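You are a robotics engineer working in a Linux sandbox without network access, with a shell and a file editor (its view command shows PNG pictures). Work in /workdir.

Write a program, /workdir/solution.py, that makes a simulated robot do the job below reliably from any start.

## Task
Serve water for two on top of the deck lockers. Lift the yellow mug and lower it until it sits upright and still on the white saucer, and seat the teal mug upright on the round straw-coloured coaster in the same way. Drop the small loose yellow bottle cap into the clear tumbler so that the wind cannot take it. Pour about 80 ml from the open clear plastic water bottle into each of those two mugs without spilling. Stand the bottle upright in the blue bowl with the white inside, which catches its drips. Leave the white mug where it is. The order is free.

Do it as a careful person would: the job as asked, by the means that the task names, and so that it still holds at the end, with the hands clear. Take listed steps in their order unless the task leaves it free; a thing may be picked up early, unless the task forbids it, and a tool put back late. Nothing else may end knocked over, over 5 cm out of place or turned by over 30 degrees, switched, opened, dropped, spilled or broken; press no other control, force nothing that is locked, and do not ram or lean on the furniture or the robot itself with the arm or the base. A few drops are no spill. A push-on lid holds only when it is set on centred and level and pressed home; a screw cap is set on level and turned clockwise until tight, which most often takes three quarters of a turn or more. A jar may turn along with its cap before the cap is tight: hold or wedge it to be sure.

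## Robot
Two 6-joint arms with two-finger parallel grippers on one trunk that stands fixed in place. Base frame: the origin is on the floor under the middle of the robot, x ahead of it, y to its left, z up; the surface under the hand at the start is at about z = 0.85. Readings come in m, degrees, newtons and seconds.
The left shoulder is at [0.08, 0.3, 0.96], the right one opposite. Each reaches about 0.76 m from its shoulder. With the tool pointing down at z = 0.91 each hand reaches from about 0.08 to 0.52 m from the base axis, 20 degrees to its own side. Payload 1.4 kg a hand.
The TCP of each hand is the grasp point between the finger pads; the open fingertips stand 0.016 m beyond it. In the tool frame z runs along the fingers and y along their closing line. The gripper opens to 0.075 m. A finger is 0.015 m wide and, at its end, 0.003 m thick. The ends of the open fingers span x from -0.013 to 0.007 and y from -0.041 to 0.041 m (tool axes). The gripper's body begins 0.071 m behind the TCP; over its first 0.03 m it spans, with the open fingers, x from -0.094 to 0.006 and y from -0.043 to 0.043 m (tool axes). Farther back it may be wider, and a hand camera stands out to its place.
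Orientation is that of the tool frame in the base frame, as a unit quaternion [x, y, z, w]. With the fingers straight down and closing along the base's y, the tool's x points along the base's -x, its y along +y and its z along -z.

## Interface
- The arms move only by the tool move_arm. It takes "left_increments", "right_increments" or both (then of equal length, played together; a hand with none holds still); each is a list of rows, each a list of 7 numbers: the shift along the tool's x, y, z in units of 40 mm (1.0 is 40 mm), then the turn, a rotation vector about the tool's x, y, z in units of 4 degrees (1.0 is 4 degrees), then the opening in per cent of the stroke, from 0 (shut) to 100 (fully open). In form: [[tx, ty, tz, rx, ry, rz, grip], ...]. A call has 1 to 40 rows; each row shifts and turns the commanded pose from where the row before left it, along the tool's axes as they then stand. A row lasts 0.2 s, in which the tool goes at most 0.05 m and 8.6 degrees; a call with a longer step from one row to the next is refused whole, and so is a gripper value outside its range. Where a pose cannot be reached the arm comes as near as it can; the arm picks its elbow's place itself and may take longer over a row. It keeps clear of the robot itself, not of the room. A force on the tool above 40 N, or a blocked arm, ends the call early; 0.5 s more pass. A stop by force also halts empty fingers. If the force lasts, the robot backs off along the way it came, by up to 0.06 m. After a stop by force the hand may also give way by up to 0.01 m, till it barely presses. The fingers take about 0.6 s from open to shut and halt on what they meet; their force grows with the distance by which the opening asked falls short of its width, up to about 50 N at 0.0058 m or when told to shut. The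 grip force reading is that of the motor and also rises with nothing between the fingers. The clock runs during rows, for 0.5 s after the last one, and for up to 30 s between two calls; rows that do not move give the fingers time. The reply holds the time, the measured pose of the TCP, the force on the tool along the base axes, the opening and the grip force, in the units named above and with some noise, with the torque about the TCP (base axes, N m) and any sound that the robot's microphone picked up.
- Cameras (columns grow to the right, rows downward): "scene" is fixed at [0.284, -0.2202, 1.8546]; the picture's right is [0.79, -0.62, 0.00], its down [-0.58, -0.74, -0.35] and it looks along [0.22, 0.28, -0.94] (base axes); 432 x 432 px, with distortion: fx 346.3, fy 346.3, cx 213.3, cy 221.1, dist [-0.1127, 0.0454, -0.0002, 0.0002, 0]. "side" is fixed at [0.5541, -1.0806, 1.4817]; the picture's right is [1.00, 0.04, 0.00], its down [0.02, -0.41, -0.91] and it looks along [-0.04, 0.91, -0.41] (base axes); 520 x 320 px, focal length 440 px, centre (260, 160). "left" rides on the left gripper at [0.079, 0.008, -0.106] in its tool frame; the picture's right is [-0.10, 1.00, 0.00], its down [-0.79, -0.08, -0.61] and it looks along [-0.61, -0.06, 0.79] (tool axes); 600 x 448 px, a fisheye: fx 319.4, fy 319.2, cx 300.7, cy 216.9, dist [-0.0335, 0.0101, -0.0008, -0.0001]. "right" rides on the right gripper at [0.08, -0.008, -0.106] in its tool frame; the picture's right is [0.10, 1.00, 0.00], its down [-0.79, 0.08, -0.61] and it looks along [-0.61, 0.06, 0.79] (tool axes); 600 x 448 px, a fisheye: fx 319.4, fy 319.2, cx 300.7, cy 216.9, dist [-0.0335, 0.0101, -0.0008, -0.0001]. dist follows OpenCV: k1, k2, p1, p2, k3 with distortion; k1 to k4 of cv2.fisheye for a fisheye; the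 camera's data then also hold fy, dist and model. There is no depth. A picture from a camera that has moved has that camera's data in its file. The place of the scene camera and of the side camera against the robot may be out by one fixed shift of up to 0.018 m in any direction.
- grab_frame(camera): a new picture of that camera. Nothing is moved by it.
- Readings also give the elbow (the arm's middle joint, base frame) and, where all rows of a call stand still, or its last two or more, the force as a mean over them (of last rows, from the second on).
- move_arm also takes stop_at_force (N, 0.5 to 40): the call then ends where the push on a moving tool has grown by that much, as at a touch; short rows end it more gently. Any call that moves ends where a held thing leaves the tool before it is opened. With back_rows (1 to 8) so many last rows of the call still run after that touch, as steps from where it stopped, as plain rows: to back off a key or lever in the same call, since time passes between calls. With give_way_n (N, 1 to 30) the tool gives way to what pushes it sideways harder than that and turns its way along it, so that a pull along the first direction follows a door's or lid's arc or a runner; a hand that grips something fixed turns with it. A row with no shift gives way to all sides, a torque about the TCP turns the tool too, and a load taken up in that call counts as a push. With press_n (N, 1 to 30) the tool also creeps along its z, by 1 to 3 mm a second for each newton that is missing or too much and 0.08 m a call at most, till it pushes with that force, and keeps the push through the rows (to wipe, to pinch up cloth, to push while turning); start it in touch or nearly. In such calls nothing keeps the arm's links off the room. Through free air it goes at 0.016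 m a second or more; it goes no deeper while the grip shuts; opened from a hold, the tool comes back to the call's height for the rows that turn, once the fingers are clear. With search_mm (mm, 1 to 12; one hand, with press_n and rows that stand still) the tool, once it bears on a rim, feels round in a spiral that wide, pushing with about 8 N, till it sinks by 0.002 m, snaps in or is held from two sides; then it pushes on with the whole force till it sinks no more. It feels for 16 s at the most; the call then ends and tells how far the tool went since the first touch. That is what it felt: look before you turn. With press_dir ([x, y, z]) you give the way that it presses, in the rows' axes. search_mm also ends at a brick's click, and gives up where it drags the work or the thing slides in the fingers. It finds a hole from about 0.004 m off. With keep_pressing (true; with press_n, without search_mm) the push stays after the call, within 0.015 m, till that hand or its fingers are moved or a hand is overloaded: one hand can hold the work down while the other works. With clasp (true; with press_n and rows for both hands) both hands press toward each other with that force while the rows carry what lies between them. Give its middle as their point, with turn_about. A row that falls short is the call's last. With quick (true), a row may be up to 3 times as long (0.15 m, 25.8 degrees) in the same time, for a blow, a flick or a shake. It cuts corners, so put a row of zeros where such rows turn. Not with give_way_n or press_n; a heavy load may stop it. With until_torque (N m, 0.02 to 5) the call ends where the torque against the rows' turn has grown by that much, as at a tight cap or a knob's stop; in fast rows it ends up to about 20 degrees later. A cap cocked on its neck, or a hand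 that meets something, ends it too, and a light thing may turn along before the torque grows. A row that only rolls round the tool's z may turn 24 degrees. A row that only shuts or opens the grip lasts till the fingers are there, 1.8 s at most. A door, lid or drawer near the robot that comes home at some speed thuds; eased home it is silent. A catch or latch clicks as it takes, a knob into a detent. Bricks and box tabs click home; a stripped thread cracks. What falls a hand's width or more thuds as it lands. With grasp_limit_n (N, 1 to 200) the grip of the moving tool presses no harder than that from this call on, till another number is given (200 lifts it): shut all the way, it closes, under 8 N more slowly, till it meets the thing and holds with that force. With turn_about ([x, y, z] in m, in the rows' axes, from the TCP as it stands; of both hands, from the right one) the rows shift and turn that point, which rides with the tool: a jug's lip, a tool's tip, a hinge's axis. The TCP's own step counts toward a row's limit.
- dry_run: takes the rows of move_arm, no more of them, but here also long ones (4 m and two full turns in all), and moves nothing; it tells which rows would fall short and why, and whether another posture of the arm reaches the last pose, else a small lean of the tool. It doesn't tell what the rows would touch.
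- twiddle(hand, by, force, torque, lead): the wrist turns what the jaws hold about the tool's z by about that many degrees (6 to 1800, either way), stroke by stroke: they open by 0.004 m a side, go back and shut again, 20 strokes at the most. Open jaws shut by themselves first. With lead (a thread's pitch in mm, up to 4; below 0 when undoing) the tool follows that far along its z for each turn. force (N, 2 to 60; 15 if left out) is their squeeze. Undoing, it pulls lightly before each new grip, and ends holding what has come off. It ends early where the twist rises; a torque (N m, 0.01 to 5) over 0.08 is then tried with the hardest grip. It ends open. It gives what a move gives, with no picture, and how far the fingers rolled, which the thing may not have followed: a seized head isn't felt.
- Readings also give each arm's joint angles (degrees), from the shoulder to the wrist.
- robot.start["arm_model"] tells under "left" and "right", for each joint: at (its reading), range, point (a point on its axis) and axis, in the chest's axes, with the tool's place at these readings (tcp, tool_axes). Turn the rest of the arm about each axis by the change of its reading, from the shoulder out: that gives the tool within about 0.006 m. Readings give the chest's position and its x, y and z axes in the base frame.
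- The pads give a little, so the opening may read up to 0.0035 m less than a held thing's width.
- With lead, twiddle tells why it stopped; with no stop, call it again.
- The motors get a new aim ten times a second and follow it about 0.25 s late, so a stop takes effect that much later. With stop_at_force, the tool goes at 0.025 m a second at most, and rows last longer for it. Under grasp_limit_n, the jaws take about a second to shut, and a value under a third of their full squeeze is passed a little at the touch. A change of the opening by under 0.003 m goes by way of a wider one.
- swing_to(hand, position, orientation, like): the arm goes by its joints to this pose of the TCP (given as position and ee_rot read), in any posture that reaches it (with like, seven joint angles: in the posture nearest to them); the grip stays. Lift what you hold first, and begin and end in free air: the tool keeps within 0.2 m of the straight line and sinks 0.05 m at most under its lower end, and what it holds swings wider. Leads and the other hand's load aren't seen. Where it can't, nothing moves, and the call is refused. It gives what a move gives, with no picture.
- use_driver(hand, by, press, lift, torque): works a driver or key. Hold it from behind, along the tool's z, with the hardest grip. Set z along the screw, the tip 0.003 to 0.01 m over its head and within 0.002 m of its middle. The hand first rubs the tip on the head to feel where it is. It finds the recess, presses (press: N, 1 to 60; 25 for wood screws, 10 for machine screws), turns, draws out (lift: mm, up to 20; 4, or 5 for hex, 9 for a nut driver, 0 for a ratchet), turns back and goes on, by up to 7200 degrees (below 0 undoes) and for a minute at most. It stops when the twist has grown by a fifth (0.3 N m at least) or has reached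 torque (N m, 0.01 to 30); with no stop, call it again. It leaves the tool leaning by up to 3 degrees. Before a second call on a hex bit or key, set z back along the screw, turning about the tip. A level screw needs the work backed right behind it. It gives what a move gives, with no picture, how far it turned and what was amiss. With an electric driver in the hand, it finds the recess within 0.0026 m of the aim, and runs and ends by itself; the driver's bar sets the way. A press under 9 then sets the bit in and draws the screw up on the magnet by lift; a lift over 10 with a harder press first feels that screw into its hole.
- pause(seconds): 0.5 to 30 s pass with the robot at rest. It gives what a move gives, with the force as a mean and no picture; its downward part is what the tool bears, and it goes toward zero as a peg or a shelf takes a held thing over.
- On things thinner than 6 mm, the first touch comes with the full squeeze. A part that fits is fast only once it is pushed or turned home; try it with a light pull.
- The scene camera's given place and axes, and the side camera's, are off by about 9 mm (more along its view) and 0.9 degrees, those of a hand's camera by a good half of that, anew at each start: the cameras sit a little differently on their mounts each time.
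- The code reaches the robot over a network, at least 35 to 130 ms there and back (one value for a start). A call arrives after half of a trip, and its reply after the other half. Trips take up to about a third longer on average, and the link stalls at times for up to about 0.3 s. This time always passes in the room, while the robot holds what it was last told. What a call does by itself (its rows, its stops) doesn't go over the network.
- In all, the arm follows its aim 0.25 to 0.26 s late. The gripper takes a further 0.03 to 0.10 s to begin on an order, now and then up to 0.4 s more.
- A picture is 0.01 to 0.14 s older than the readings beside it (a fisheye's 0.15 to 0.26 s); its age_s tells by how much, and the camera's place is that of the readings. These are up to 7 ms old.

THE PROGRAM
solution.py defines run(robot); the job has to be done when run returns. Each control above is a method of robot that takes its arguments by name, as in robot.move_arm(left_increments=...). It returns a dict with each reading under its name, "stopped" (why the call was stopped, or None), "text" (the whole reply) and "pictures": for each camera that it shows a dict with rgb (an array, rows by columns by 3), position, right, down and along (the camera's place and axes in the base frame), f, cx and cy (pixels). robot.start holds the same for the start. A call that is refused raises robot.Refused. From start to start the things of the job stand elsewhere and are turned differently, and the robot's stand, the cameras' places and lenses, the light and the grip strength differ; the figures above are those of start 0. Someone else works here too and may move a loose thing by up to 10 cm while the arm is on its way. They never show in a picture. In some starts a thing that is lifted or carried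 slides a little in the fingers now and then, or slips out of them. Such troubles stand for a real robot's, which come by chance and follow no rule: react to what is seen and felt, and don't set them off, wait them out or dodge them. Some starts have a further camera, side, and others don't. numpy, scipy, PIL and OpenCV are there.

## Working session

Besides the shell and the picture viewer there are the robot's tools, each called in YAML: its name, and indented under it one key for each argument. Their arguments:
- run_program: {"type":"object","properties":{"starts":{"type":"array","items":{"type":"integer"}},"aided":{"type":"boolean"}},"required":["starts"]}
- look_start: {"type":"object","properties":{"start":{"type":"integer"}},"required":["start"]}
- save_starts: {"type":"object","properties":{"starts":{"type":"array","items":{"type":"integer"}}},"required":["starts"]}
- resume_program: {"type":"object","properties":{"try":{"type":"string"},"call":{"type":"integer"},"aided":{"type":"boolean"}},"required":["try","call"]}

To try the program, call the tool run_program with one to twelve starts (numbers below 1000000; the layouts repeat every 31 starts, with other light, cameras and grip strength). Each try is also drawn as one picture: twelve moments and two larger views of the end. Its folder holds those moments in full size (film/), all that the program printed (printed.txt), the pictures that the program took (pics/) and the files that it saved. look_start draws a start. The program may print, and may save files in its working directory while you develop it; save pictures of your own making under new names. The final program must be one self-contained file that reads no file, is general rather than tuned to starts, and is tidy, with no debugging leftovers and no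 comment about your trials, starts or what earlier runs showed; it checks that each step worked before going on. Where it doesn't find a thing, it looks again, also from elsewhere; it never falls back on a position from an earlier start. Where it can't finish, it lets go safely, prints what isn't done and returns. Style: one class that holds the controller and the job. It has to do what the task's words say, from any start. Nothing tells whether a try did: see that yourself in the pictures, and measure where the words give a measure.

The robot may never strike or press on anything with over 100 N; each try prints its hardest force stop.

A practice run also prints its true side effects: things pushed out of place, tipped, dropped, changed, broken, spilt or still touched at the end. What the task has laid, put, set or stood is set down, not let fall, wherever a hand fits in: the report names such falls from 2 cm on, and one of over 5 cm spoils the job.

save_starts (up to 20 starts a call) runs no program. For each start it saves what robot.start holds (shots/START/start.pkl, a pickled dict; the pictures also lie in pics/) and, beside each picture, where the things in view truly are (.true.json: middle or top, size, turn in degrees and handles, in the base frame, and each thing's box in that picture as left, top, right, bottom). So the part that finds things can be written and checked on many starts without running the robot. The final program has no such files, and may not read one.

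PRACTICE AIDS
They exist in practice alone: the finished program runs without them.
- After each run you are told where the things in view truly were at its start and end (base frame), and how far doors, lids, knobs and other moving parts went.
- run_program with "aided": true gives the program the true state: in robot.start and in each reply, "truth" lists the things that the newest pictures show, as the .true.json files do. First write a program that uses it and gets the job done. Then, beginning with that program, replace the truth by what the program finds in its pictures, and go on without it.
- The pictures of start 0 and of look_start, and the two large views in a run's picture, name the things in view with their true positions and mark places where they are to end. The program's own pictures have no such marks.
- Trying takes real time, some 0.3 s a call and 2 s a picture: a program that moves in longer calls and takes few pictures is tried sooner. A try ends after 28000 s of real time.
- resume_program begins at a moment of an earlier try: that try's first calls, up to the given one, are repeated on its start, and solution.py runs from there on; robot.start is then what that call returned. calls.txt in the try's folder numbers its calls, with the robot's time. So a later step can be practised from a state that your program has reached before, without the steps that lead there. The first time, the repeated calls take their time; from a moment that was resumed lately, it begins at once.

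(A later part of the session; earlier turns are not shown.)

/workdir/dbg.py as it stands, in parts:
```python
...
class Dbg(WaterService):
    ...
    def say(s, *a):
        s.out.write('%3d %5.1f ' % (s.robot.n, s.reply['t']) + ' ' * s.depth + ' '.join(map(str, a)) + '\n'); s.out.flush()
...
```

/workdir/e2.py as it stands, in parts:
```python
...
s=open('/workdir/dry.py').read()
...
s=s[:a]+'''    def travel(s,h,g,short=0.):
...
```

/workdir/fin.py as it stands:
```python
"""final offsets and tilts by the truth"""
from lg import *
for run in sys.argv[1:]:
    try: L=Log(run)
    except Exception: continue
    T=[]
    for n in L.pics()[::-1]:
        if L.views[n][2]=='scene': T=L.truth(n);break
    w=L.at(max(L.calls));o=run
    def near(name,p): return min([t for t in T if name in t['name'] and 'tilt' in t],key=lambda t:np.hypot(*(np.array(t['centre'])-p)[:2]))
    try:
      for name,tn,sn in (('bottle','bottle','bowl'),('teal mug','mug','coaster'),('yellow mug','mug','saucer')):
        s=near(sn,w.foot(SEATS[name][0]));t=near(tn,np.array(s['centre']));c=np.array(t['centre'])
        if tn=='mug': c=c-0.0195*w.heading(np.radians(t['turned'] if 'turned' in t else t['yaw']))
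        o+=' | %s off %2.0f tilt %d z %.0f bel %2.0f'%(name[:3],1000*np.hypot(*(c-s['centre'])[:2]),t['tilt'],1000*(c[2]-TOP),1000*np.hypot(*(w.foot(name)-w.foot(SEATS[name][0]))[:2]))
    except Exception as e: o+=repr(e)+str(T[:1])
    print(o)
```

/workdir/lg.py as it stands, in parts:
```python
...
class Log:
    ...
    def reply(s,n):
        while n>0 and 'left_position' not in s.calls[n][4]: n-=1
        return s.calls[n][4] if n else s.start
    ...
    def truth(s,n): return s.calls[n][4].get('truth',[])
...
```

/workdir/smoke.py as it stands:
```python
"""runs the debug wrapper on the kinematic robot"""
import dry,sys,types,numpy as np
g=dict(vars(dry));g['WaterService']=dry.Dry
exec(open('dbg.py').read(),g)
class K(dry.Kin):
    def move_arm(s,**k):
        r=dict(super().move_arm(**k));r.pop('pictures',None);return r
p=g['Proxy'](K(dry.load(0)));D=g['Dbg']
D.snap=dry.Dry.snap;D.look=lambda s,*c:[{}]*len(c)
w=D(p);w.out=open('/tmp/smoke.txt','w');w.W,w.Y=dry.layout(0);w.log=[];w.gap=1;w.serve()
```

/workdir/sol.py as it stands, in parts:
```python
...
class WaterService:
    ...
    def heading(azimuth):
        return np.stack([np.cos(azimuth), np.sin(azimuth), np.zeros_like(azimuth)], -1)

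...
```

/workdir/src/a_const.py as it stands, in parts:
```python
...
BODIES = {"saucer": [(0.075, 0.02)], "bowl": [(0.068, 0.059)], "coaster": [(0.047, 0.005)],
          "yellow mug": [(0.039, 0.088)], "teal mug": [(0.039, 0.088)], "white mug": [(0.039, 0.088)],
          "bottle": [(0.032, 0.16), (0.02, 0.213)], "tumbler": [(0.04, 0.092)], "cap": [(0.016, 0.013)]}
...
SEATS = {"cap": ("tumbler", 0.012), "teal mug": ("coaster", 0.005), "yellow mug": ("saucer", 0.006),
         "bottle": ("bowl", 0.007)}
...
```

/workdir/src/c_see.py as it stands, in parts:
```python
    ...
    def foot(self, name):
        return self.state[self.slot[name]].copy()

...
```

```bash
cd /workdir && cat mk.py; cat > moved.py <<'E'

def shifting(step):
    inner = getattr(Dbg, step)
    def f(s, a, *rest, **k):
        if not hasattr(s, 'dice'):
            s.dice = np.random.default_rng(int(s.robot.start['pictures']['scene']['rgb'].sum()))
            s.events = 0; s.when = set(s.dice.choice(12, 3, replace=False))
        name = SEATS[s.held[a]][0] if step == 'place' else a
        if name in s.known:
            if s.events in s.when:
                if s.dice.random() < .2: name = s.dice.choice([n for n in s.known if n != 'white mug'])
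                group = [n for n in s.known if np.hypot(*(s.foot(n) - s.foot(name))[:2]) < .03]
                for _ in range(300):
                    d = s.dice.uniform(.03, .1) * s.heading(np.array(s.dice.uniform(0, 6.3))); p = s.foot(name) + d
                    if .42 < p[0] < .74 and len(group) == 1 and all(np.hypot(*(p - s.foot(o))[:2]) > BODIES[name][0][0] + BODIES[o][0][0] + .025 for o in s.known if o not in group):
                        s.state[s.slot[name]] += d; s.say('SHIFTED', name, d * 1000); print('shifted', name, 'at', step, a, d[:2] * 1000); break
            s.events += 1
        return inner(s, a, *rest, **k)
    setattr(Dbg, step, f)
for _n in ('pick', 'place', 'fill'): shifting(_n)
E
cat dbg.py moved.py > dbgm.py; python mk.py dbgm.py; sed 's/dbg.py/dbgm.py/' smoke.py > /tmp/sm.py; PYTHONPATH=. python /tmp/sm.py | tail
```

```text
import sys,glob
src=''.join(open(f).read() for f in sorted(glob.glob('/workdir/src/[a-y]_*.py')))
open('/workdir/sol.py','w').write(src)
if len(sys.argv)>1:
    open('/workdir/solution.py','w').write(src+''.join(open(f).read() for f in sys.argv[1:] if f!='clean'))
Traceback (most recent call last):
  File "/tmp/sm.py", line 2, in <module>
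    import dry,sys,types,numpy as np
  File "/workdir/dry.py", line 3, in <module>
    from off import *
  File "/workdir/off.py", line 1, in <module>
    import pickle,numpy as np,cv2,json,time
ModuleNotFoundError: No module named 'cv2'
```

```bash
cd /workdir && sed 's/dbg.py/dbgm.py/' smoke.py > smokem.py; python smokem.py | tail
```

```text
shifted tumbler at place left [32.5 22.8]
shifted bottle at pick bottle [-45.1 -77.1]
shifted yellow mug at pick yellow mug [-73.8  29.4]
Water is served.
```

run_program:
  starts: [57,200,201,202,203,204,205,206,207,208,209,210]
  aided: true

```text
start 57: the program ran to its end; ended at 888 s after 440 calls; force stops 0; side effects: none; picture: runs/025_start57/film.png
truly, at the start (base frame, m): mug middle [0.482, -0.104, 0.894], turned 157.0 degrees; woven coaster middle [0.749, -0.132, 0.852], turned 81.0 degrees; lid middle [0.481, 0.17, 0.856], turned 0.0 degrees; deck tumbler middle [0.438, 0.034, 0.896], turned 2.0 degrees; mug middle [0.649, 0.2, 0.894], turned 4.0 degrees; saucer middle [0.721, 0.02, 0.86], turned -174.0 degrees; picnic water bottle middle [0.677, -0.266, 0.956], turned -45.0 degrees; bowl middle [0.453, -0.487, 0.879], turned 40.0 degrees; picnic mat middle [0.579, 0.479, 0.852]; mug middle [0.75, -0.52, 0.894], turned 0.0 degrees; game locker door middle [0.369, -0.345, 0.47], turned to 0.0 degrees (shut 0.0, open 95.0)
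truly, at the end (base frame, m): mug middle [0.736, -0.119, 0.899], turned 136.0 degrees; woven coaster middle [0.75, -0.132, 0.852], turned 81.0 degrees; lid middle [0.438, 0.033, 0.868], turned -17.0 degrees; deck tumbler middle [0.438, 0.034, 0.896], turned 2.0 degrees; mug middle [0.739, 0.032, 0.9], turned 31.0 degrees; saucer middle [0.721, 0.02, 0.86], turned -174.0 degrees; picnic water bottle middle [0.455, -0.488, 0.963], turned -85.0 degrees; bowl middle [0.453, -0.487, 0.879], turned 40.0 degrees; picnic mat middle [0.579, 0.479, 0.852]
truly, parts that move: game locker door turns from 0 (shut) to 95 (open) degrees: 0 at the start, 0 to 0 on the way, 0 at the end; towel locker door turns from 0 (shut) to 95 (open) degrees: 0 at the start, 0 to 0 on the way, 0 at the end
shifted tumbler at place left [ 6.1 83.8]
shifted bottle at pick bottle [-56.2 -42.3]
shifted bottle at pick bottle [  0.9 -96.8]
794 s: the left hand does not come to rest
Water is served.

start 200: the program ran to its end; ended at 757 s after 357 calls; force stops 0; side effects: none; picture: runs/025_start200/film.png
truly, at the start (base frame, m): mug middle [0.497, 0.02, 0.894], turned 0.0 degrees; woven coaster middle [0.698, -0.04, 0.852], turned 140.0 degrees; lid middle [0.468, 0.32, 0.856], turned 0.0 degrees; deck tumbler middle [0.532, 0.121, 0.896], turned -80.0 degrees; mug middle [0.747, 0.331, 0.894], turned -2.0 degrees; saucer middle [0.712, 0.196, 0.86], turned 91.0 degrees; picnic water bottle middle [0.552, -0.09, 0.956], turned -160.0 degrees; bowl middle [0.538, -0.256, 0.879], turned -58.0 degrees; mug middle [0.737, -0.37, 0.894], turned 0.0 degrees; deck cloth middle [0.631, -0.621, 0.853]; picnic mat middle [0.629, 0.629, 0.852]; towel locker door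 middle [0.419, 0.255, 0.47], turned to 0.0 degrees (shut 0.0, open 95.0); game locker door middle [0.419, -0.195, 0.47], turned to 0.0 degrees (shut 0.0, open 95.0)
truly, at the end (base frame, m): mug middle [0.72, -0.041, 0.899], turned -10.0 degrees; woven coaster middle [0.7, -0.039, 0.852], turned 140.0 degrees; lid middle [0.535, 0.121, 0.868], turned -20.0 degrees; deck tumbler middle [0.532, 0.121, 0.896], turned -80.0 degrees; mug middle [0.724, 0.193, 0.9], turned -9.0 degrees; saucer middle [0.711, 0.199, 0.86], turned 96.0 degrees; picnic water bottle middle [0.54, -0.255, 0.963], turned 175.0 degrees; bowl middle [0.538, -0.256, 0.879], turned -58.0 degrees
truly, parts that move: towel locker door turns from 0 (shut) to 95 (open) degrees: 0 at the start, 0 to 0 on the way, 0 at the end; game locker door turns from 0 (shut) to 95 (open) degrees: 0 at the start, 0 to 0 on the way, 0 at the end
shifted cap at pick cap [ 72.9 -13.4]
shifted teal mug at fill teal mug [-57.3  12.3]
shifted teal mug at pick teal mug [ 10.1 -74.1]
656 s: the left arm stopped: the yellow mug has slipped out
Water is served.

start 201: the program ran to its end; ended at 642 s after 308 calls; force stops 0; side effects: none; picture: runs/025_start201/film.png
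truly, at the start (base frame, m): mug middle [0.437, 0.149, 0.894], turned 84.0 degrees; woven coaster middle [0.676, 0.023, 0.852], turned 17.0 degrees; lid middle [0.45, 0.411, 0.856], turned 0.0 degrees; deck tumbler middle [0.434, 0.332, 0.896], turned -163.0 degrees; mug middle [0.589, 0.401, 0.894], turned 0.0 degrees; saucer middle [0.584, 0.26, 0.86], turned -90.0 degrees; picnic water bottle middle [0.511, -0.043, 0.956], turned -14.0 degrees; bowl middle [0.473, -0.228, 0.879], turned 63.0 degrees; deck cloth middle [0.581, -0.571, 0.853]; mug middle [0.719, -0.279, 0.894], turned 0.0 degrees; towel locker door middle [0.369, 0.305, 0.47], turned to 0.0 degrees (shut 0.0, open 95.0); game locker door middle [0.369, -0.145, 0.47], turned to 0.0 degrees (shut 0.0, open 95.0)
truly, at the end (base frame, m): mug middle [0.672, 0.036, 0.899], turned 116.0 degrees; woven coaster middle [0.679, 0.022, 0.852], turned 17.0 degrees; lid middle [0.437, 0.332, 0.868], turned 57.0 degrees; deck tumbler middle [0.434, 0.332, 0.896], turned -163.0 degrees; mug middle [0.609, 0.266, 0.9], turned 13.0 degrees; saucer middle [0.584, 0.26, 0.86], turned -90.0 degrees; picnic water bottle middle [0.475, -0.225, 0.963], turned -34.0 degrees; bowl middle [0.473, -0.228, 0.879], turned 63.0 degrees; deck cloth middle [0.581, -0.571, 0.853]
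truly, parts that move: towel locker door turns from 0 (shut) to 95 (open) degrees: 0 at the start, 0 to 0 on the way, 0 at the end; game locker door turns from 0 (shut) to 95 (open) degrees: 0 at the start, 0 to 0 on the way, 0 at the end
shifted saucer at pick cap [  7.3 -61.3]
shifted teal mug at fill teal mug [-18.9  71.4]
shifted yellow mug at pick yellow mug [ -5.2 -80.3]
Water is served.

start 202: the program ran to its end; ended at 775 s after 379 calls; force stops 0; side effects: none; picture: runs/025_start202/film.png
truly, at the start (base frame, m): mug middle [0.505, -0.017, 0.894], turned -89.0 degrees; woven coaster middle [0.635, -0.08, 0.852], turned 22.0 degrees; lid middle [0.459, 0.32, 0.856], turned 0.0 degrees; deck tumbler middle [0.459, 0.18, 0.896], turned 0.0 degrees; mug middle [0.665, 0.323, 0.894], turned 154.0 degrees; saucer middle [0.597, 0.165, 0.86], turned -174.0 degrees; picnic water bottle middle [0.529, -0.12, 0.956], turned 0.0 degrees; bowl middle [0.507, -0.252, 0.879], turned 18.0 degrees; picnic mat middle [0.629, 0.629, 0.852]; mug middle [0.728, -0.37, 0.894], turned 0.0 degrees; towel locker door middle [0.419, 0.255, 0.47], turned to 0.0 degrees (shut 0.0, open 95.0); game locker door middle [0.419, -0.195, 0.47], turned to 0.0 degrees (shut 0.0, open 95.0)
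truly, at the end (base frame, m): mug middle [0.621, -0.085, 0.899], turned -133.0 degrees; woven coaster middle [0.635, -0.08, 0.852], turned 22.0 degrees; lid middle [0.46, 0.177, 0.868], turned -25.0 degrees; deck tumbler middle [0.459, 0.18, 0.896], turned 0.0 degrees; mug middle [0.588, 0.176, 0.9], turned 132.0 degrees; saucer middle [0.597, 0.164, 0.86], turned -173.0 degrees; picnic water bottle middle [0.51, -0.249, 0.963], turned -10.0 degrees; bowl middle [0.507, -0.252, 0.879], turned 18.0 degrees
truly, parts that move: towel locker door turns from 0 (shut) to 95 (open) degrees: 0 at the start, 0 to 0 on the way, 0 at the end; game locker door turns from 0 (shut) to 95 (open) degrees: 0 at the start, 0 to 0 on the way, 0 at the end
shifted cap at pick cap [49.  18.2]
246 s: the left arm stopped: the yellow mug has slipped out
shifted saucer at place left [ 34.3 -23.4]
shifted bottle at pick bottle [-41.8  11.2]
Water is served.

start 203: the program ran to its end; ended at 781 s after 377 calls; force stops 0; side effects: none; picture: runs/025_start203/film.png
truly, at the start (base frame, m): mug middle [0.5, -0.017, 0.894], turned -171.0 degrees; woven coaster middle [0.703, -0.036, 0.852], turned -119.0 degrees; lid middle [0.466, 0.32, 0.856], turned 0.0 degrees; deck tumbler middle [0.479, 0.238, 0.896], turned 16.0 degrees; mug middle [0.562, 0.36, 0.894], turned -8.0 degrees; saucer middle [0.74, 0.182, 0.86], turned -139.0 degrees; picnic water bottle middle [0.57, -0.125, 0.956], turned 91.0 degrees; bowl middle [0.514, -0.246, 0.879], turned -1.0 degrees; mug middle [0.735, -0.37, 0.894], turned 0.0 degrees; deck cloth middle [0.631, -0.621, 0.853]; game locker door middle [0.419, -0.195, 0.47], turned to 0.0 degrees (shut 0.0, open 95.0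); towel locker door middle [0.419, 0.255, 0.47], turned to 0.0 degrees (shut 0.0, open 95.0)
truly, at the end (base frame, m): mug middle [0.683, -0.028, 0.899], turned 165.0 degrees; woven coaster middle [0.703, -0.036, 0.852], turned -119.0 degrees; lid middle [0.482, 0.237, 0.868], turned 22.0 degrees; deck tumbler middle [0.479, 0.238, 0.896], turned 16.0 degrees; mug middle [0.757, 0.192, 0.9], turned 27.0 degrees; saucer middle [0.74, 0.182, 0.86], turned -139.0 degrees; picnic water bottle middle [0.514, -0.245, 0.963], turned 80.0 degrees; bowl middle [0.514, -0.246, 0.879], turned -1.0 degrees
truly, parts that move: game locker door turns from 0 (shut) to 95 (open) degrees: 0 at the start, 0 to 0 on the way, 0 at the end; towel locker door turns from 0 (shut) to 95 (open) degrees: 0 at the start, 0 to 0 on the way, 0 at the end
142 s: the right arm stopped: the teal mug has slipped out
shifted yellow mug at pick yellow mug [15.8 73.5]
shifted yellow mug at fill yellow mug [44.  10.3]
shifted bottle at pick bottle [-74.   28.3]
Water is served.

start 204: the program ran to its end; ended at 708 s after 344 calls; force stops 0; side effects: none; picture: runs/025_start204/film.png
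truly, at the start (base frame, m): mug middle [0.481, -0.064, 0.894], turned 54.0 degrees; woven coaster middle [0.652, -0.046, 0.852], turned 100.0 degrees; lid middle [0.45, 0.294, 0.856], turned 0.0 degrees; deck tumbler middle [0.45, 0.103, 0.896], turned -14.0 degrees; mug middle [0.627, 0.287, 0.894], turned 144.0 degrees; saucer middle [0.643, 0.116, 0.86], turned 94.0 degrees; picnic water bottle middle [0.664, -0.157, 0.956], turned 103.0 degrees; bowl middle [0.563, -0.344, 0.879], turned -76.0 degrees; mug middle [0.719, -0.396, 0.894], turned 0.0 degrees; picnic mat middle [0.579, 0.579, 0.852]; beaker middle [0.442, -0.294, 0.513], turned -90.0 degrees; beaker middle [0.442, -0.401, 0.513], turned -80.0 degrees; deck cloth middle [0.581, -0.671, 0.853]; game locker door middle [0.369, -0.245, 0.47], turned to 0.0 degrees (shut 0.0, open 95.0); towel locker door middle [0.369, 0.205, 0.47], turned to 0.0 degrees (shut 0.0, open 95.0)
truly, at the end (base frame, m): mug middle [0.665, -0.033, 0.899], turned 49.0 degrees; woven coaster middle [0.653, -0.046, 0.852], turned 99.0 degrees; lid middle [0.452, 0.101, 0.868], turned -25.0 degrees; deck tumbler middle [0.45, 0.103, 0.896], turned -14.0 degrees; mug middle [0.625, 0.12, 0.9], turned 172.0 degrees; saucer middle [0.643, 0.116, 0.86], turned 94.0 degrees; picnic water bottle middle [0.563, -0.343, 0.963], turned 93.0 degrees; bowl middle [0.563, -0.344, 0.879], turned -76.0 degrees; picnic mat middle [0.579, 0.579, 0.852]; deck cloth middle [0.581, -0.671, 0.853]
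truly, parts that move: game locker door turns from 0 (shut) to 95 (open) degrees: 0 at the start, 0 to 0 on the way, 0 at the end; towel locker door turns from 0 (shut) to 95 (open) degrees: 0 at the start, 0 to 0 on the way, 0 at the end
shifted tumbler at place left [ 2.3 55.8]
shifted bottle at pick bottle [ 66.6 -49.7]
shifted bowl at place right [-13.1  59.6]
Water is served.

start 205: the program ran to its end; ended at 752 s after 344 calls; force stops 0; side effects: none; picture: runs/025_start205/film.png
truly, at the start (base frame, m): mug middle [0.496, -0.061, 0.894], turned 155.0 degrees; woven coaster middle [0.694, -0.061, 0.852], turned 111.0 degrees; lid middle [0.479, 0.27, 0.856], turned 0.0 degrees; deck tumbler middle [0.481, 0.068, 0.896], turned 175.0 degrees; mug middle [0.62, 0.26, 0.894], turned -129.0 degrees; saucer middle [0.68, 0.1, 0.86], turned 92.0 degrees; picnic water bottle middle [0.571, -0.225, 0.956], turned 138.0 degrees; bowl middle [0.534, -0.374, 0.879], turned -116.0 degrees; mug middle [0.748, -0.42, 0.894], turned 0.0 degrees; picnic mat middle [0.629, 0.579, 0.852]; game locker door middle [0.419, -0.245, 0.47], turned to 0.0 degrees (shut 0.0, open 95.0); towel locker door middle [0.419, 0.205, 0.47], turned to 0.0 degrees (shut 0.0, open 95.0); deck cloth middle [0.631, -0.671, 0.853]
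truly, at the end (base frame, m): mug middle [0.669, -0.048, 0.899], turned 131.0 degrees; woven coaster middle [0.693, -0.061, 0.852], turned 110.0 degrees; lid middle [0.484, 0.067, 0.868], turned -1.0 degrees; deck tumbler middle [0.481, 0.068, 0.896], turned 175.0 degrees; mug middle [0.663, 0.094, 0.9], turned -152.0 degrees; saucer middle [0.68, 0.1, 0.86], turned 92.0 degrees; picnic water bottle middle [0.534, -0.371, 0.963], turned 116.0 degrees; bowl middle [0.534, -0.374, 0.879], turned -116.0 degrees
truly, parts that move: game locker door turns from 0 (shut) to 95 (open) degrees: 0 at the start, 0 to 0 on the way, 0 at the end; towel locker door turns from 0 (shut) to 95 (open) degrees: 0 at the start, 0 to 0 on the way, 0 at the end
shifted cap at pick cap [58.4 55.4]
shifted yellow mug at pick yellow mug [ 6.2 99.6]
shifted bottle at pick bottle [-46.8  85. ]
Water is served.

start 206: the program ran to its end; ended at 727 s after 340 calls; force stops 0; side effects: none; picture: runs/025_start206/film.png
truly, at the start (base frame, m): mug middle [0.455, -0.142, 0.894], turned 110.0 degrees; woven coaster middle [0.686, -0.081, 0.852], turned -115.0 degrees; lid middle [0.49, 0.27, 0.856], turned 0.0 degrees; deck tumbler middle [0.466, 0.169, 0.896], turned 135.0 degrees; mug middle [0.717, 0.251, 0.894], turned -179.0 degrees; saucer middle [0.67, 0.094, 0.86], turned 5.0 degrees; picnic water bottle middle [0.56, -0.17, 0.956], turned 0.0 degrees; bowl middle [0.724, -0.255, 0.879], turned 97.0 degrees; picnic mat middle [0.579, 0.579, 0.852]; mug middle [0.759, -0.42, 0.894], turned 0.0 degrees; beaker middle [0.543, -0.295, 0.513], turned -89.0 degrees; deck cloth middle [0.581, -0.671, 0.853]; game locker door middle [0.369, -0.245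, 0.47], turned to 0.0 degrees (shut 0.0, open 95.0); towel locker door middle [0.369, 0.205, 0.47], turned to 0.0 degrees (shut 0.0, open 95.0); steel boule middle [0.546, -0.191, 0.496], turned -90.0 degrees
truly, at the end (base frame, m): mug middle [0.681, -0.065, 0.899], turned 114.0 degrees; woven coaster middle [0.687, -0.081, 0.852], turned -115.0 degrees; lid middle [0.468, 0.167, 0.868], turned -17.0 degrees; deck tumbler middle [0.466, 0.169, 0.896], turned 136.0 degrees; mug middle [0.653, 0.093, 0.9], turned -176.0 degrees; saucer middle [0.67, 0.094, 0.86], turned 4.0 degrees; picnic water bottle middle [0.725, -0.257, 0.963], turned -64.0 degrees; bowl middle [0.724, -0.255, 0.879], turned 97.0 degrees; picnic mat middle [0.579, 0.579, 0.852]; deck cloth middle [0.581, -0.671, 0.853]
truly, parts that move: game locker door turns from 0 (shut) to 95 (open) degrees: 0 at the start, 0 to 0 on the way, 0 at the end; towel locker door turns from 0 (shut) to 95 (open) degrees: 0 at the start, 0 to 0 on the way, 0 at the end
shifted cap at pick cap [54.7 -4.9]
shifted saucer at place left [-13.2  36.7]
shifted teal mug at pick teal mug [17.8 31.2]
Water is served.

start 207: the program ran to its end; ended at 898 s after 411 calls; force stops 0; side effects: none; picture: runs/025_start207/film.png
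truly, at the start (base frame, m): mug middle [0.589, 0.073, 0.894], turned 179.0 degrees; woven coaster middle [0.707, -0.053, 0.852], turned 45.0 degrees; lid middle [0.517, 0.37, 0.856], turned 0.0 degrees; deck tumbler middle [0.52, 0.214, 0.896], turned -103.0 degrees; mug middle [0.782, 0.339, 0.894], turned -8.0 degrees; saucer middle [0.667, 0.2, 0.86], turned 0.0 degrees; picnic water bottle middle [0.56, -0.08, 0.956], turned 45.0 degrees; bowl middle [0.588, -0.274, 0.879], turned -59.0 degrees; mug middle [0.786, -0.32, 0.894], turned 0.0 degrees; deck cloth middle [0.681, -0.571, 0.853]; towel locker door middle [0.469, 0.305, 0.47], turned to 0.0 degrees (shut 0.0, open 95.0); game locker door middle [0.469, -0.145, 0.47], turned to 0.0 degrees (shut 0.0, open 95.0)
truly, at the end (base frame, m): mug middle [0.692, -0.048, 0.899], turned 163.0 degrees; woven coaster middle [0.708, -0.053, 0.852], turned 45.0 degrees; lid middle [0.519, 0.181, 0.868], turned -22.0 degrees; deck tumbler middle [0.515, 0.198, 0.896], turned -100.0 degrees; mug middle [0.683, 0.196, 0.9], turned -21.0 degrees; saucer middle [0.667, 0.2, 0.86], turned 0.0 degrees; picnic water bottle middle [0.588, -0.274, 0.963], turned 20.0 degrees; bowl middle [0.588, -0.274, 0.879], turned -59.0 degrees
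truly, parts that move: towel locker door turns from 0 (shut) to 95 (open) degrees: 0 at the start, 0 to 0 on the way, 0 at the end; game locker door turns from 0 (shut) to 95 (open) degrees: 0 at the start, 0 to 0 on the way, 0 at the end
109 s: there is no place to fill the yellow mug
137 s: there is no place to fill the yellow mug
167 s: there is no place to fill the yellow mug
410 s: the bottle does not show where it was let go
shifted coaster at place right [-21.2  35.6]
shifted yellow mug at pick yellow mug [-46.2  56.4]
shifted tumbler at place left [ 13.9 -76.2]
Water is served.

start 208: the program ran to its end; ended at 724 s after 361 calls; force stops 0; side effects: none; picture: runs/025_start208/film.png
truly, at the start (base frame, m): mug middle [0.478, -0.069, 0.894], turned -131.0 degrees; woven coaster middle [0.638, -0.037, 0.852], turned -41.0 degrees; lid middle [0.532, 0.32, 0.856], turned 0.0 degrees; deck tumbler middle [0.474, 0.149, 0.896], turned -20.0 degrees; mug middle [0.645, 0.314, 0.894], turned -127.0 degrees; saucer middle [0.659, 0.131, 0.86], turned -87.0 degrees; picnic water bottle middle [0.718, -0.17, 0.956], turned 168.0 degrees; bowl middle [0.567, -0.261, 0.879], turned 1.0 degrees; mug middle [0.801, -0.37, 0.894], turned 0.0 degrees; picnic mat middle [0.629, 0.629, 0.852]; deck cloth middle [0.631, -0.621, 0.853]; towel locker door middle [0.419, 0.255, 0.47], turned to 0.0 degrees (shut 0.0, open 95.0); game locker door middle [0.419, -0.195, 0.47], turned to 0.0 degrees (shut 0.0, open 95.0)
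truly, at the end (base frame, m): mug middle [0.638, -0.044, 0.899], turned -137.0 degrees; woven coaster middle [0.642, -0.034, 0.852], turned -41.0 degrees; lid middle [0.477, 0.148, 0.868], turned -26.0 degrees; deck tumbler middle [0.474, 0.149, 0.896], turned -20.0 degrees; mug middle [0.646, 0.14, 0.9], turned 169.0 degrees; saucer middle [0.659, 0.131, 0.86], turned -87.0 degrees; picnic water bottle middle [0.566, -0.26, 0.963], turned -164.0 degrees; bowl middle [0.567, -0.261, 0.879], turned 1.0 degrees
truly, parts that move: towel locker door turns from 0 (shut) to 95 (open) degrees: 0 at the start, 0 to 0 on the way, 0 at the end; game locker door turns from 0 (shut) to 95 (open) degrees: 0 at the start, 0 to 0 on the way, 0 at the end
shifted yellow mug at fill yellow mug [ 18.8 -26.8]
shifted bottle at pick bottle [-15.6 -37.7]
shifted bowl at pick bottle [-63.7  20.5]
544 s: no grasp suits the bottle
Water is served.

start 209: the program ran to its end; ended at 614 s after 271 calls; force stops 0; side effects: none; picture: runs/025_start209/film.png
truly, at the start (base frame, m): mug middle [0.441, -0.063, 0.894], turned -88.0 degrees; woven coaster middle [0.688, -0.034, 0.852], turned 8.0 degrees; lid middle [0.43, 0.27, 0.856], turned 0.0 degrees; deck tumbler middle [0.455, 0.176, 0.896], turned 22.0 degrees; mug middle [0.66, 0.277, 0.894], turned -36.0 degrees; saucer middle [0.597, 0.109, 0.86], turned -92.0 degrees; picnic water bottle middle [0.545, -0.161, 0.956], turned -40.0 degrees; bowl middle [0.507, -0.37, 0.879], turned 124.0 degrees; mug middle [0.699, -0.42, 0.894], turned 0.0 degrees; picnic mat middle [0.579, 0.579, 0.852]; beaker middle [0.543, -0.295, 0.513], turned -89.0 degrees; deck cloth middle [0.581, -0.671, 0.853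]; game locker door middle [0.369, -0.245, 0.47], turned to 0.0 degrees (shut 0.0, open 95.0); towel locker door middle [0.369, 0.205, 0.47], turned to 0.0 degrees (shut 0.0, open 95.0); steel boule middle [0.546, -0.191, 0.496], turned -90.0 degrees
truly, at the end (base frame, m): mug middle [0.689, -0.057, 0.899], turned -83.0 degrees; woven coaster middle [0.688, -0.034, 0.852], turned 8.0 degrees; lid middle [0.455, 0.175, 0.868], turned 56.0 degrees; deck tumbler middle [0.455, 0.176, 0.896], turned 22.0 degrees; mug middle [0.615, 0.099, 0.9], turned -29.0 degrees; saucer middle [0.597, 0.109, 0.86], turned -92.0 degrees; picnic water bottle middle [0.508, -0.369, 0.963], turned -63.0 degrees; bowl middle [0.507, -0.37, 0.879], turned 124.0 degrees; picnic mat middle [0.579, 0.579, 0.852]; deck cloth middle [0.581, -0.671, 0.853]
truly, parts that move: game locker door turns from 0 (shut) to 95 (open) degrees: 0 at the start, 0 to 0 on the way, 0 at the end; towel locker door turns from 0 (shut) to 95 (open) degrees: 0 at the start, 0 to 0 on the way, 0 at the end
shifted cap at pick cap [51.  -6.3]
shifted coaster at place right [  2.2 -46.4]
Water is served.

start 210: the program ran to its end; ended at 653 s after 303 calls; force stops 0; side effects: none; picture: runs/025_start210/film.png
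truly, at the start (base frame, m): mug middle [0.445, 0.044, 0.894], turned -50.0 degrees; woven coaster middle [0.63, -0.047, 0.852], turned -118.0 degrees; lid middle [0.45, 0.363, 0.856], turned 0.0 degrees; deck tumbler middle [0.437, 0.244, 0.896], turned 134.0 degrees; mug middle [0.589, 0.353, 0.894], turned 0.0 degrees; saucer middle [0.637, 0.206, 0.86], turned 102.0 degrees; picnic water bottle middle [0.45, -0.091, 0.956], turned -76.0 degrees; bowl middle [0.472, -0.243, 0.879], turned -36.0 degrees; mug middle [0.719, -0.327, 0.894], turned 0.0 degrees; towel locker door middle [0.369, 0.255, 0.47], turned to 0.0 degrees (shut 0.0, open 95.0); deck cloth middle [0.581, -0.621, 0.853]; game locker door middle [0.369, -0.195, 0.47], turned to 0.0 degrees (shut 0.0, open 95.0)
truly, at the end (base frame, m): mug middle [0.643, -0.06, 0.899], turned -43.0 degrees; woven coaster middle [0.629, -0.047, 0.852], turned -118.0 degrees; lid middle [0.503, 0.25, 0.868], turned -14.0 degrees; deck tumbler middle [0.499, 0.25, 0.896], turned 134.0 degrees; mug middle [0.658, 0.211, 0.9], turned 11.0 degrees; saucer middle [0.637, 0.206, 0.86], turned 102.0 degrees; picnic water bottle middle [0.472, -0.243, 0.963], turned -94.0 degrees; bowl middle [0.472, -0.243, 0.879], turned -36.0 degrees; picnic mat middle [0.579, 0.629, 0.852]; deck cloth middle [0.581, -0.621, 0.853]
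truly, parts that move: towel locker door turns from 0 (shut) to 95 (open) degrees: 0 at the start, 0 to 0 on the way, 0 at the end; game locker door turns from 0 (shut) to 95 (open) degrees: 0 at the start, 0 to 0 on the way, 0 at the end
shifted teal mug at pick teal mug [17.7 80.9]
shifted yellow mug at fill yellow mug [-29.  -23.1]
shifted bowl at place right [19.8 72.9]
Water is served.
```

```bash
cd /workdir && mkdir -p bak/s025 && cp src/* bak/s025/ && for r in runs/025_*; do echo -n "${r#runs/025_start}: "; grep "splash\|measure\|aim_lip" $r/log.txt | awk '$3=="splash"{printf "%s:", $5} $3=="measure"{printf "%.0f ", $6} $3=="aim_lip"{printf "| "}' | sed 's/71.0:0 73.2:0 75.4:0 //'; echo; done; python fin.py $(ls runs | grep 025_) 2>&1 | cut -c1-200; grep -h "LABEL" runs/025_*/log.txt | wc -l; grep -c "LABEL False" runs/025_*/log.txt | tr '\n' ' '
```

```text
200: | 77.6:0 79.8:39 81.5:62 82.1:79 | 81.1:0 83.3:26 85.5:67 84.8:67 85.8:75 85.9:82 
201: | 71.0:2 73.2:1 75.4:3 77.6:2 79.8:28 82.0:65 81.7:70 82.3:79 | 81.3:0 83.5:24 85.7:62 85.6:77 
202: | 77.6:0 79.8:36 81.9:70 81.3:72 81.9:78 | 80.9:6 83.1:0 | 83.3:17 85.5:52 86.3:71 86.2:77 
203: | 71.0:8 73.2:9 75.4:7 77.6:7 79.8:30 | 80.0:32 82.2:63 82.3:74 82.4:80 | 81.4:5 83.6:6 85.8:36 88.0:81 
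204: | 77.6:0 79.8:22 82.0:53 82.9:73 82.7:74 83.1:79 | 82.1:0 84.3:23 86.5:62 86.4:70 86.9:80 
205: | 77.6:0 79.8:31 82.0:68 81.5:70 82.3:77 | 81.3:62 80.2:64 81.4:64 82.6:64 83.9:64 85.2:55 86.4:66 87.5:82 
206: | 77.6:14 79.8:38 82.0:70 81.6:74 81.8:78 | 80.8:2 83.0:32 85.2:67 84.8:72 85.3:79 
207: | 77.6:0 79.8:18 82.0:48 83.4:74 82.8:79 | 75.8:0 78.0:0 80.2:0 82.4:0 84.6:46 85.5:64 86.0:86 
208: | 71.0:3 73.2:2 75.4:4 77.6:2 79.8:2 82.0:37 84.1:71 83.5:75 | 82.5:70 81.0:76 
209: | 71.0:0 73.2:0 75.4:6 77.6:0 79.8:24 82.0:55 82.7:72 82.7:72 83.3:78 | 82.3:19 84.5:58 84.7:75 
210: | 77.6:0 79.8:30 82.0:64 81.9:69 82.6:75 82.8:82 | 81.8:0 84.0:17 86.2:48 87.5:84 
57: | 77.6:0 79.8:28 82.0:61 82.2:76 | 81.2:0 83.4:38 85.3:70 84.8:74 85.1:80 
025_start200 | bot off  2 tilt 0 z 113 bel  2 | tea off  2 tilt 0 z 49 bel  2 | yel off  7 tilt 0 z 50 bel  5
025_start201 | bot off  4 tilt 0 z 113 bel  5 | tea off  4 tilt 0 z 49 bel  1 | yel off  6 tilt 0 z 50 bel  7
025_start202 | bot off  4 tilt 0 z 113 bel  3 | tea off  9 tilt 0 z 49 bel  7 | yel off  5 tilt 0 z 50 bel  3
025_start203 | bot off  1 tilt 0 z 113 bel  1 | tea off  3 tilt 0 z 49 bel  4 | yel off  1 tilt 0 z 50 bel  2
025_start204 | bot off  1 tilt 0 z 113 bel  3 | tea off  2 tilt 0 z 49 bel  1 | yel off  2 tilt 0 z 50 bel  1
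025_start205 | bot off  3 tilt 0 z 113 bel  4 | tea off 11 tilt 0 z 49 bel 14 | yel off  3 tilt 0 z 50 bel  3
025_start206 | bot off  2 tilt 0 z 113 bel  2 | tea off  3 tilt 0 z 49 bel  1 | yel off  2 tilt 0 z 50 bel  2
025_start207 | bot off  0 tilt 0 z 113 bel  2 | tea off  3 tilt 0 z 49 bel  2 | yel off  4 tilt 0 z 50 bel  3
025_start208 | bot off  1 tilt 0 z 113 bel  2 | tea off 11 tilt 0 z 49 bel  9 | yel off  8 tilt 0 z 50 bel  8
025_start209 | bot off  1 tilt 0 z 113 bel  2 | tea off  4 tilt 0 z 49 bel  2 | yel off  1 tilt 0 z 50 bel  3
025_start210 | bot off  0 tilt 0 z 113 bel  3 | tea off  0 tilt 0 z 49 bel  1 | yel off  2 tilt 0 z 50 bel  5
025_start57 | bot off  2 tilt 0 z 113 bel  4 | tea off  1 tilt 0 z 49 bel  2 | yel off  2 tilt 0 z 50 bel  5
21
runs/025_start200/log.txt:0 runs/025_start201/log.txt:0 runs/025_start202/log.txt:0 runs/025_start203/log.txt:0 runs/025_start204/log.txt:0 runs/025_start205/log.txt:0 runs/025_start206/log.txt:0 runs/025_start207/log.txt:0 runs/025_start208/log.txt:3 runs/025_start209/log.txt:0 runs/025_start210/log.txt:0 runs/025_start57/log.txt:1 
```

```bash
cd /workdir && cat > tr.py <<'E'
"""tr.py RUN word : the true track of a thing over the calls"""
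from lg import *
L=Log(sys.argv[1]);last=None
for n in sorted(L.views):
    for t in L.truth(n):
        if sys.argv[2] in t['name']:
            c=np.array(t['centre'])
            if last is None or np.linalg.norm(c-last)>.0025: print(n,'t%.0f'%L.reply(n)['t'],c*1000,t.get('tilt'));last=c
E
for r in 210 207; do echo == $r; python tr.py 025_start$r tumbler; done; grep -n "locate\|SHIFTED\|!!" runs/025_start210/log.txt | cut -c1-150 | head -20
```

```text
== 210
3 t6 [499. 250. 896.] 0
== 207
3 t6 [520. 214. 896.] 0
247 t575 [515. 198. 896.] 0
6: 10  19.9  locate bowl True [0. 0. 0.] [ 473.3 -254.9  850. ]
7: 10  19.9  locate saucer True [0. 0. 0.] [638.5 197.8 850. ]
8: 10  19.9  locate yellow mug True [0. 0. 0.] [569.4 343.3 850. ]
9: 10  19.9  locate teal mug True [0. 0. 0.] [431.3  47.8 850. ]
10: 10  19.9  locate coaster True [0. 0. 0.] [629.9 -57.4 850. ]
11: 10  19.9  locate cap True [0. 0. 0.] [448.7 352.9 850. ]
16: 14  31.5  locate bowl True [ 470.6 -247.3  850. ] [ 470.4 -247.3  850. ]
17: 14  31.5  locate saucer True [637.5 201.4 850. ] [637.7 201.4 850. ]
18: 14  31.5  locate yellow mug True [571.6 348.9 850. ] [571.5 348.6 850. ]
19: 14  31.5  locate teal mug True [432.6  54.7 850. ] [432.6  54.6 850. ]
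20: 14  31.5  locate coaster True [629.3 -52.1 850. ] [629.4 -52.1 850. ]
21: 14  31.5  locate bottle True [0. 0. 0.] [449.6 -94.7 850. ]
22: 14  31.5  locate white mug True [0. 0. 0.] [ 697.8 -332.6  850. ]
23: 14  31.5  locate cap True [451.1 359.6 850. ] [451.2 359.6 850. ]
24: 14  31.5  locate tumbler True [0. 0. 0.] [500.3 246.4 850. ]
77: 40  99.9   SHIFTED teal mug [17.7 80.9  0. ]
81: 45 113.4    locate teal mug True [448.8 135.7 850. ] [431.1  54.9 850. ]
183:121 240.6 SHIFTED yellow mug [-29.  -23.1   0. ]
190:126 251.6   locate yellow mug True [520.6  36.5 850. ] [550.1  59.2 850. ]
334:233 535.3  SHIFTED bowl [19.8 72.9  0. ]
```

```bash
cd /workdir; ls; ls runs | tail -15; wc -l src/*.py
```

```text
a0.txt
a1.txt
ag.py
ag0.pkl
ag1.pkl
ag2.py
bak
bl.py
bl2.py
d0.txt
d1.txt
dbg.py
dbgm.py
dry.py
dryall.sh
e.py
e1.py
e2.py
e3.py
e4.py
e5.py
e6.py
e7.py
e8.py
e9.py
ed.py
feat.py
fin.py
fit0.py
fl.npy
fm.py
fm2.py
fm3.py
fm_009_start0.pkl
fm_009_start1.pkl
fm_009_start12.pkl
fm_009_start24.pkl
full.py
held.pkl
k0.py
lg.py
lib0.py
lv.py
lv2.py
mk.py
mkx.sh
moved.py
mv.py
off.py
ov.py
ov2.py
pics
r0.txt
r12.txt
resume.py
rl.py
rs.py
rs2.py
runs
s1.py
shots
show.sh
sl.py
smoke.py
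smokem.py
sol.py
solution.py
src
start0
sv.py
t.py
t1.py
t10.py
t11.py
t12.py
t13.py
t14.py
t15.py
t16.py
t17.py
t2.py
t20.py
t21.py
t22.py
t23.py
t24.py
t25.py
t26.py
t27.py
t28.py
t29.py
t3.py
t30.py
t31.py
t32.py
t4.py
t5.py
t6.py
t7.py
t8.py
t9.py
t9b.py
tr.py
util.py
v
vw.py
x1.py
x2.py
x3.py
x4.py
024_start59
024_start60
024_start61
025_start200
025_start201
025_start202
025_start203
025_start204
025_start205
025_start206
025_start207
025_start208
025_start209
025_start210
025_start57
   114 src/a_const.py
   128 src/b_kin.py
   447 src/c_see.py
   201 src/d_find.py
   318 src/e_plan.py
   153 src/f_move.py
   485 src/g_job.py
  1846 total
```

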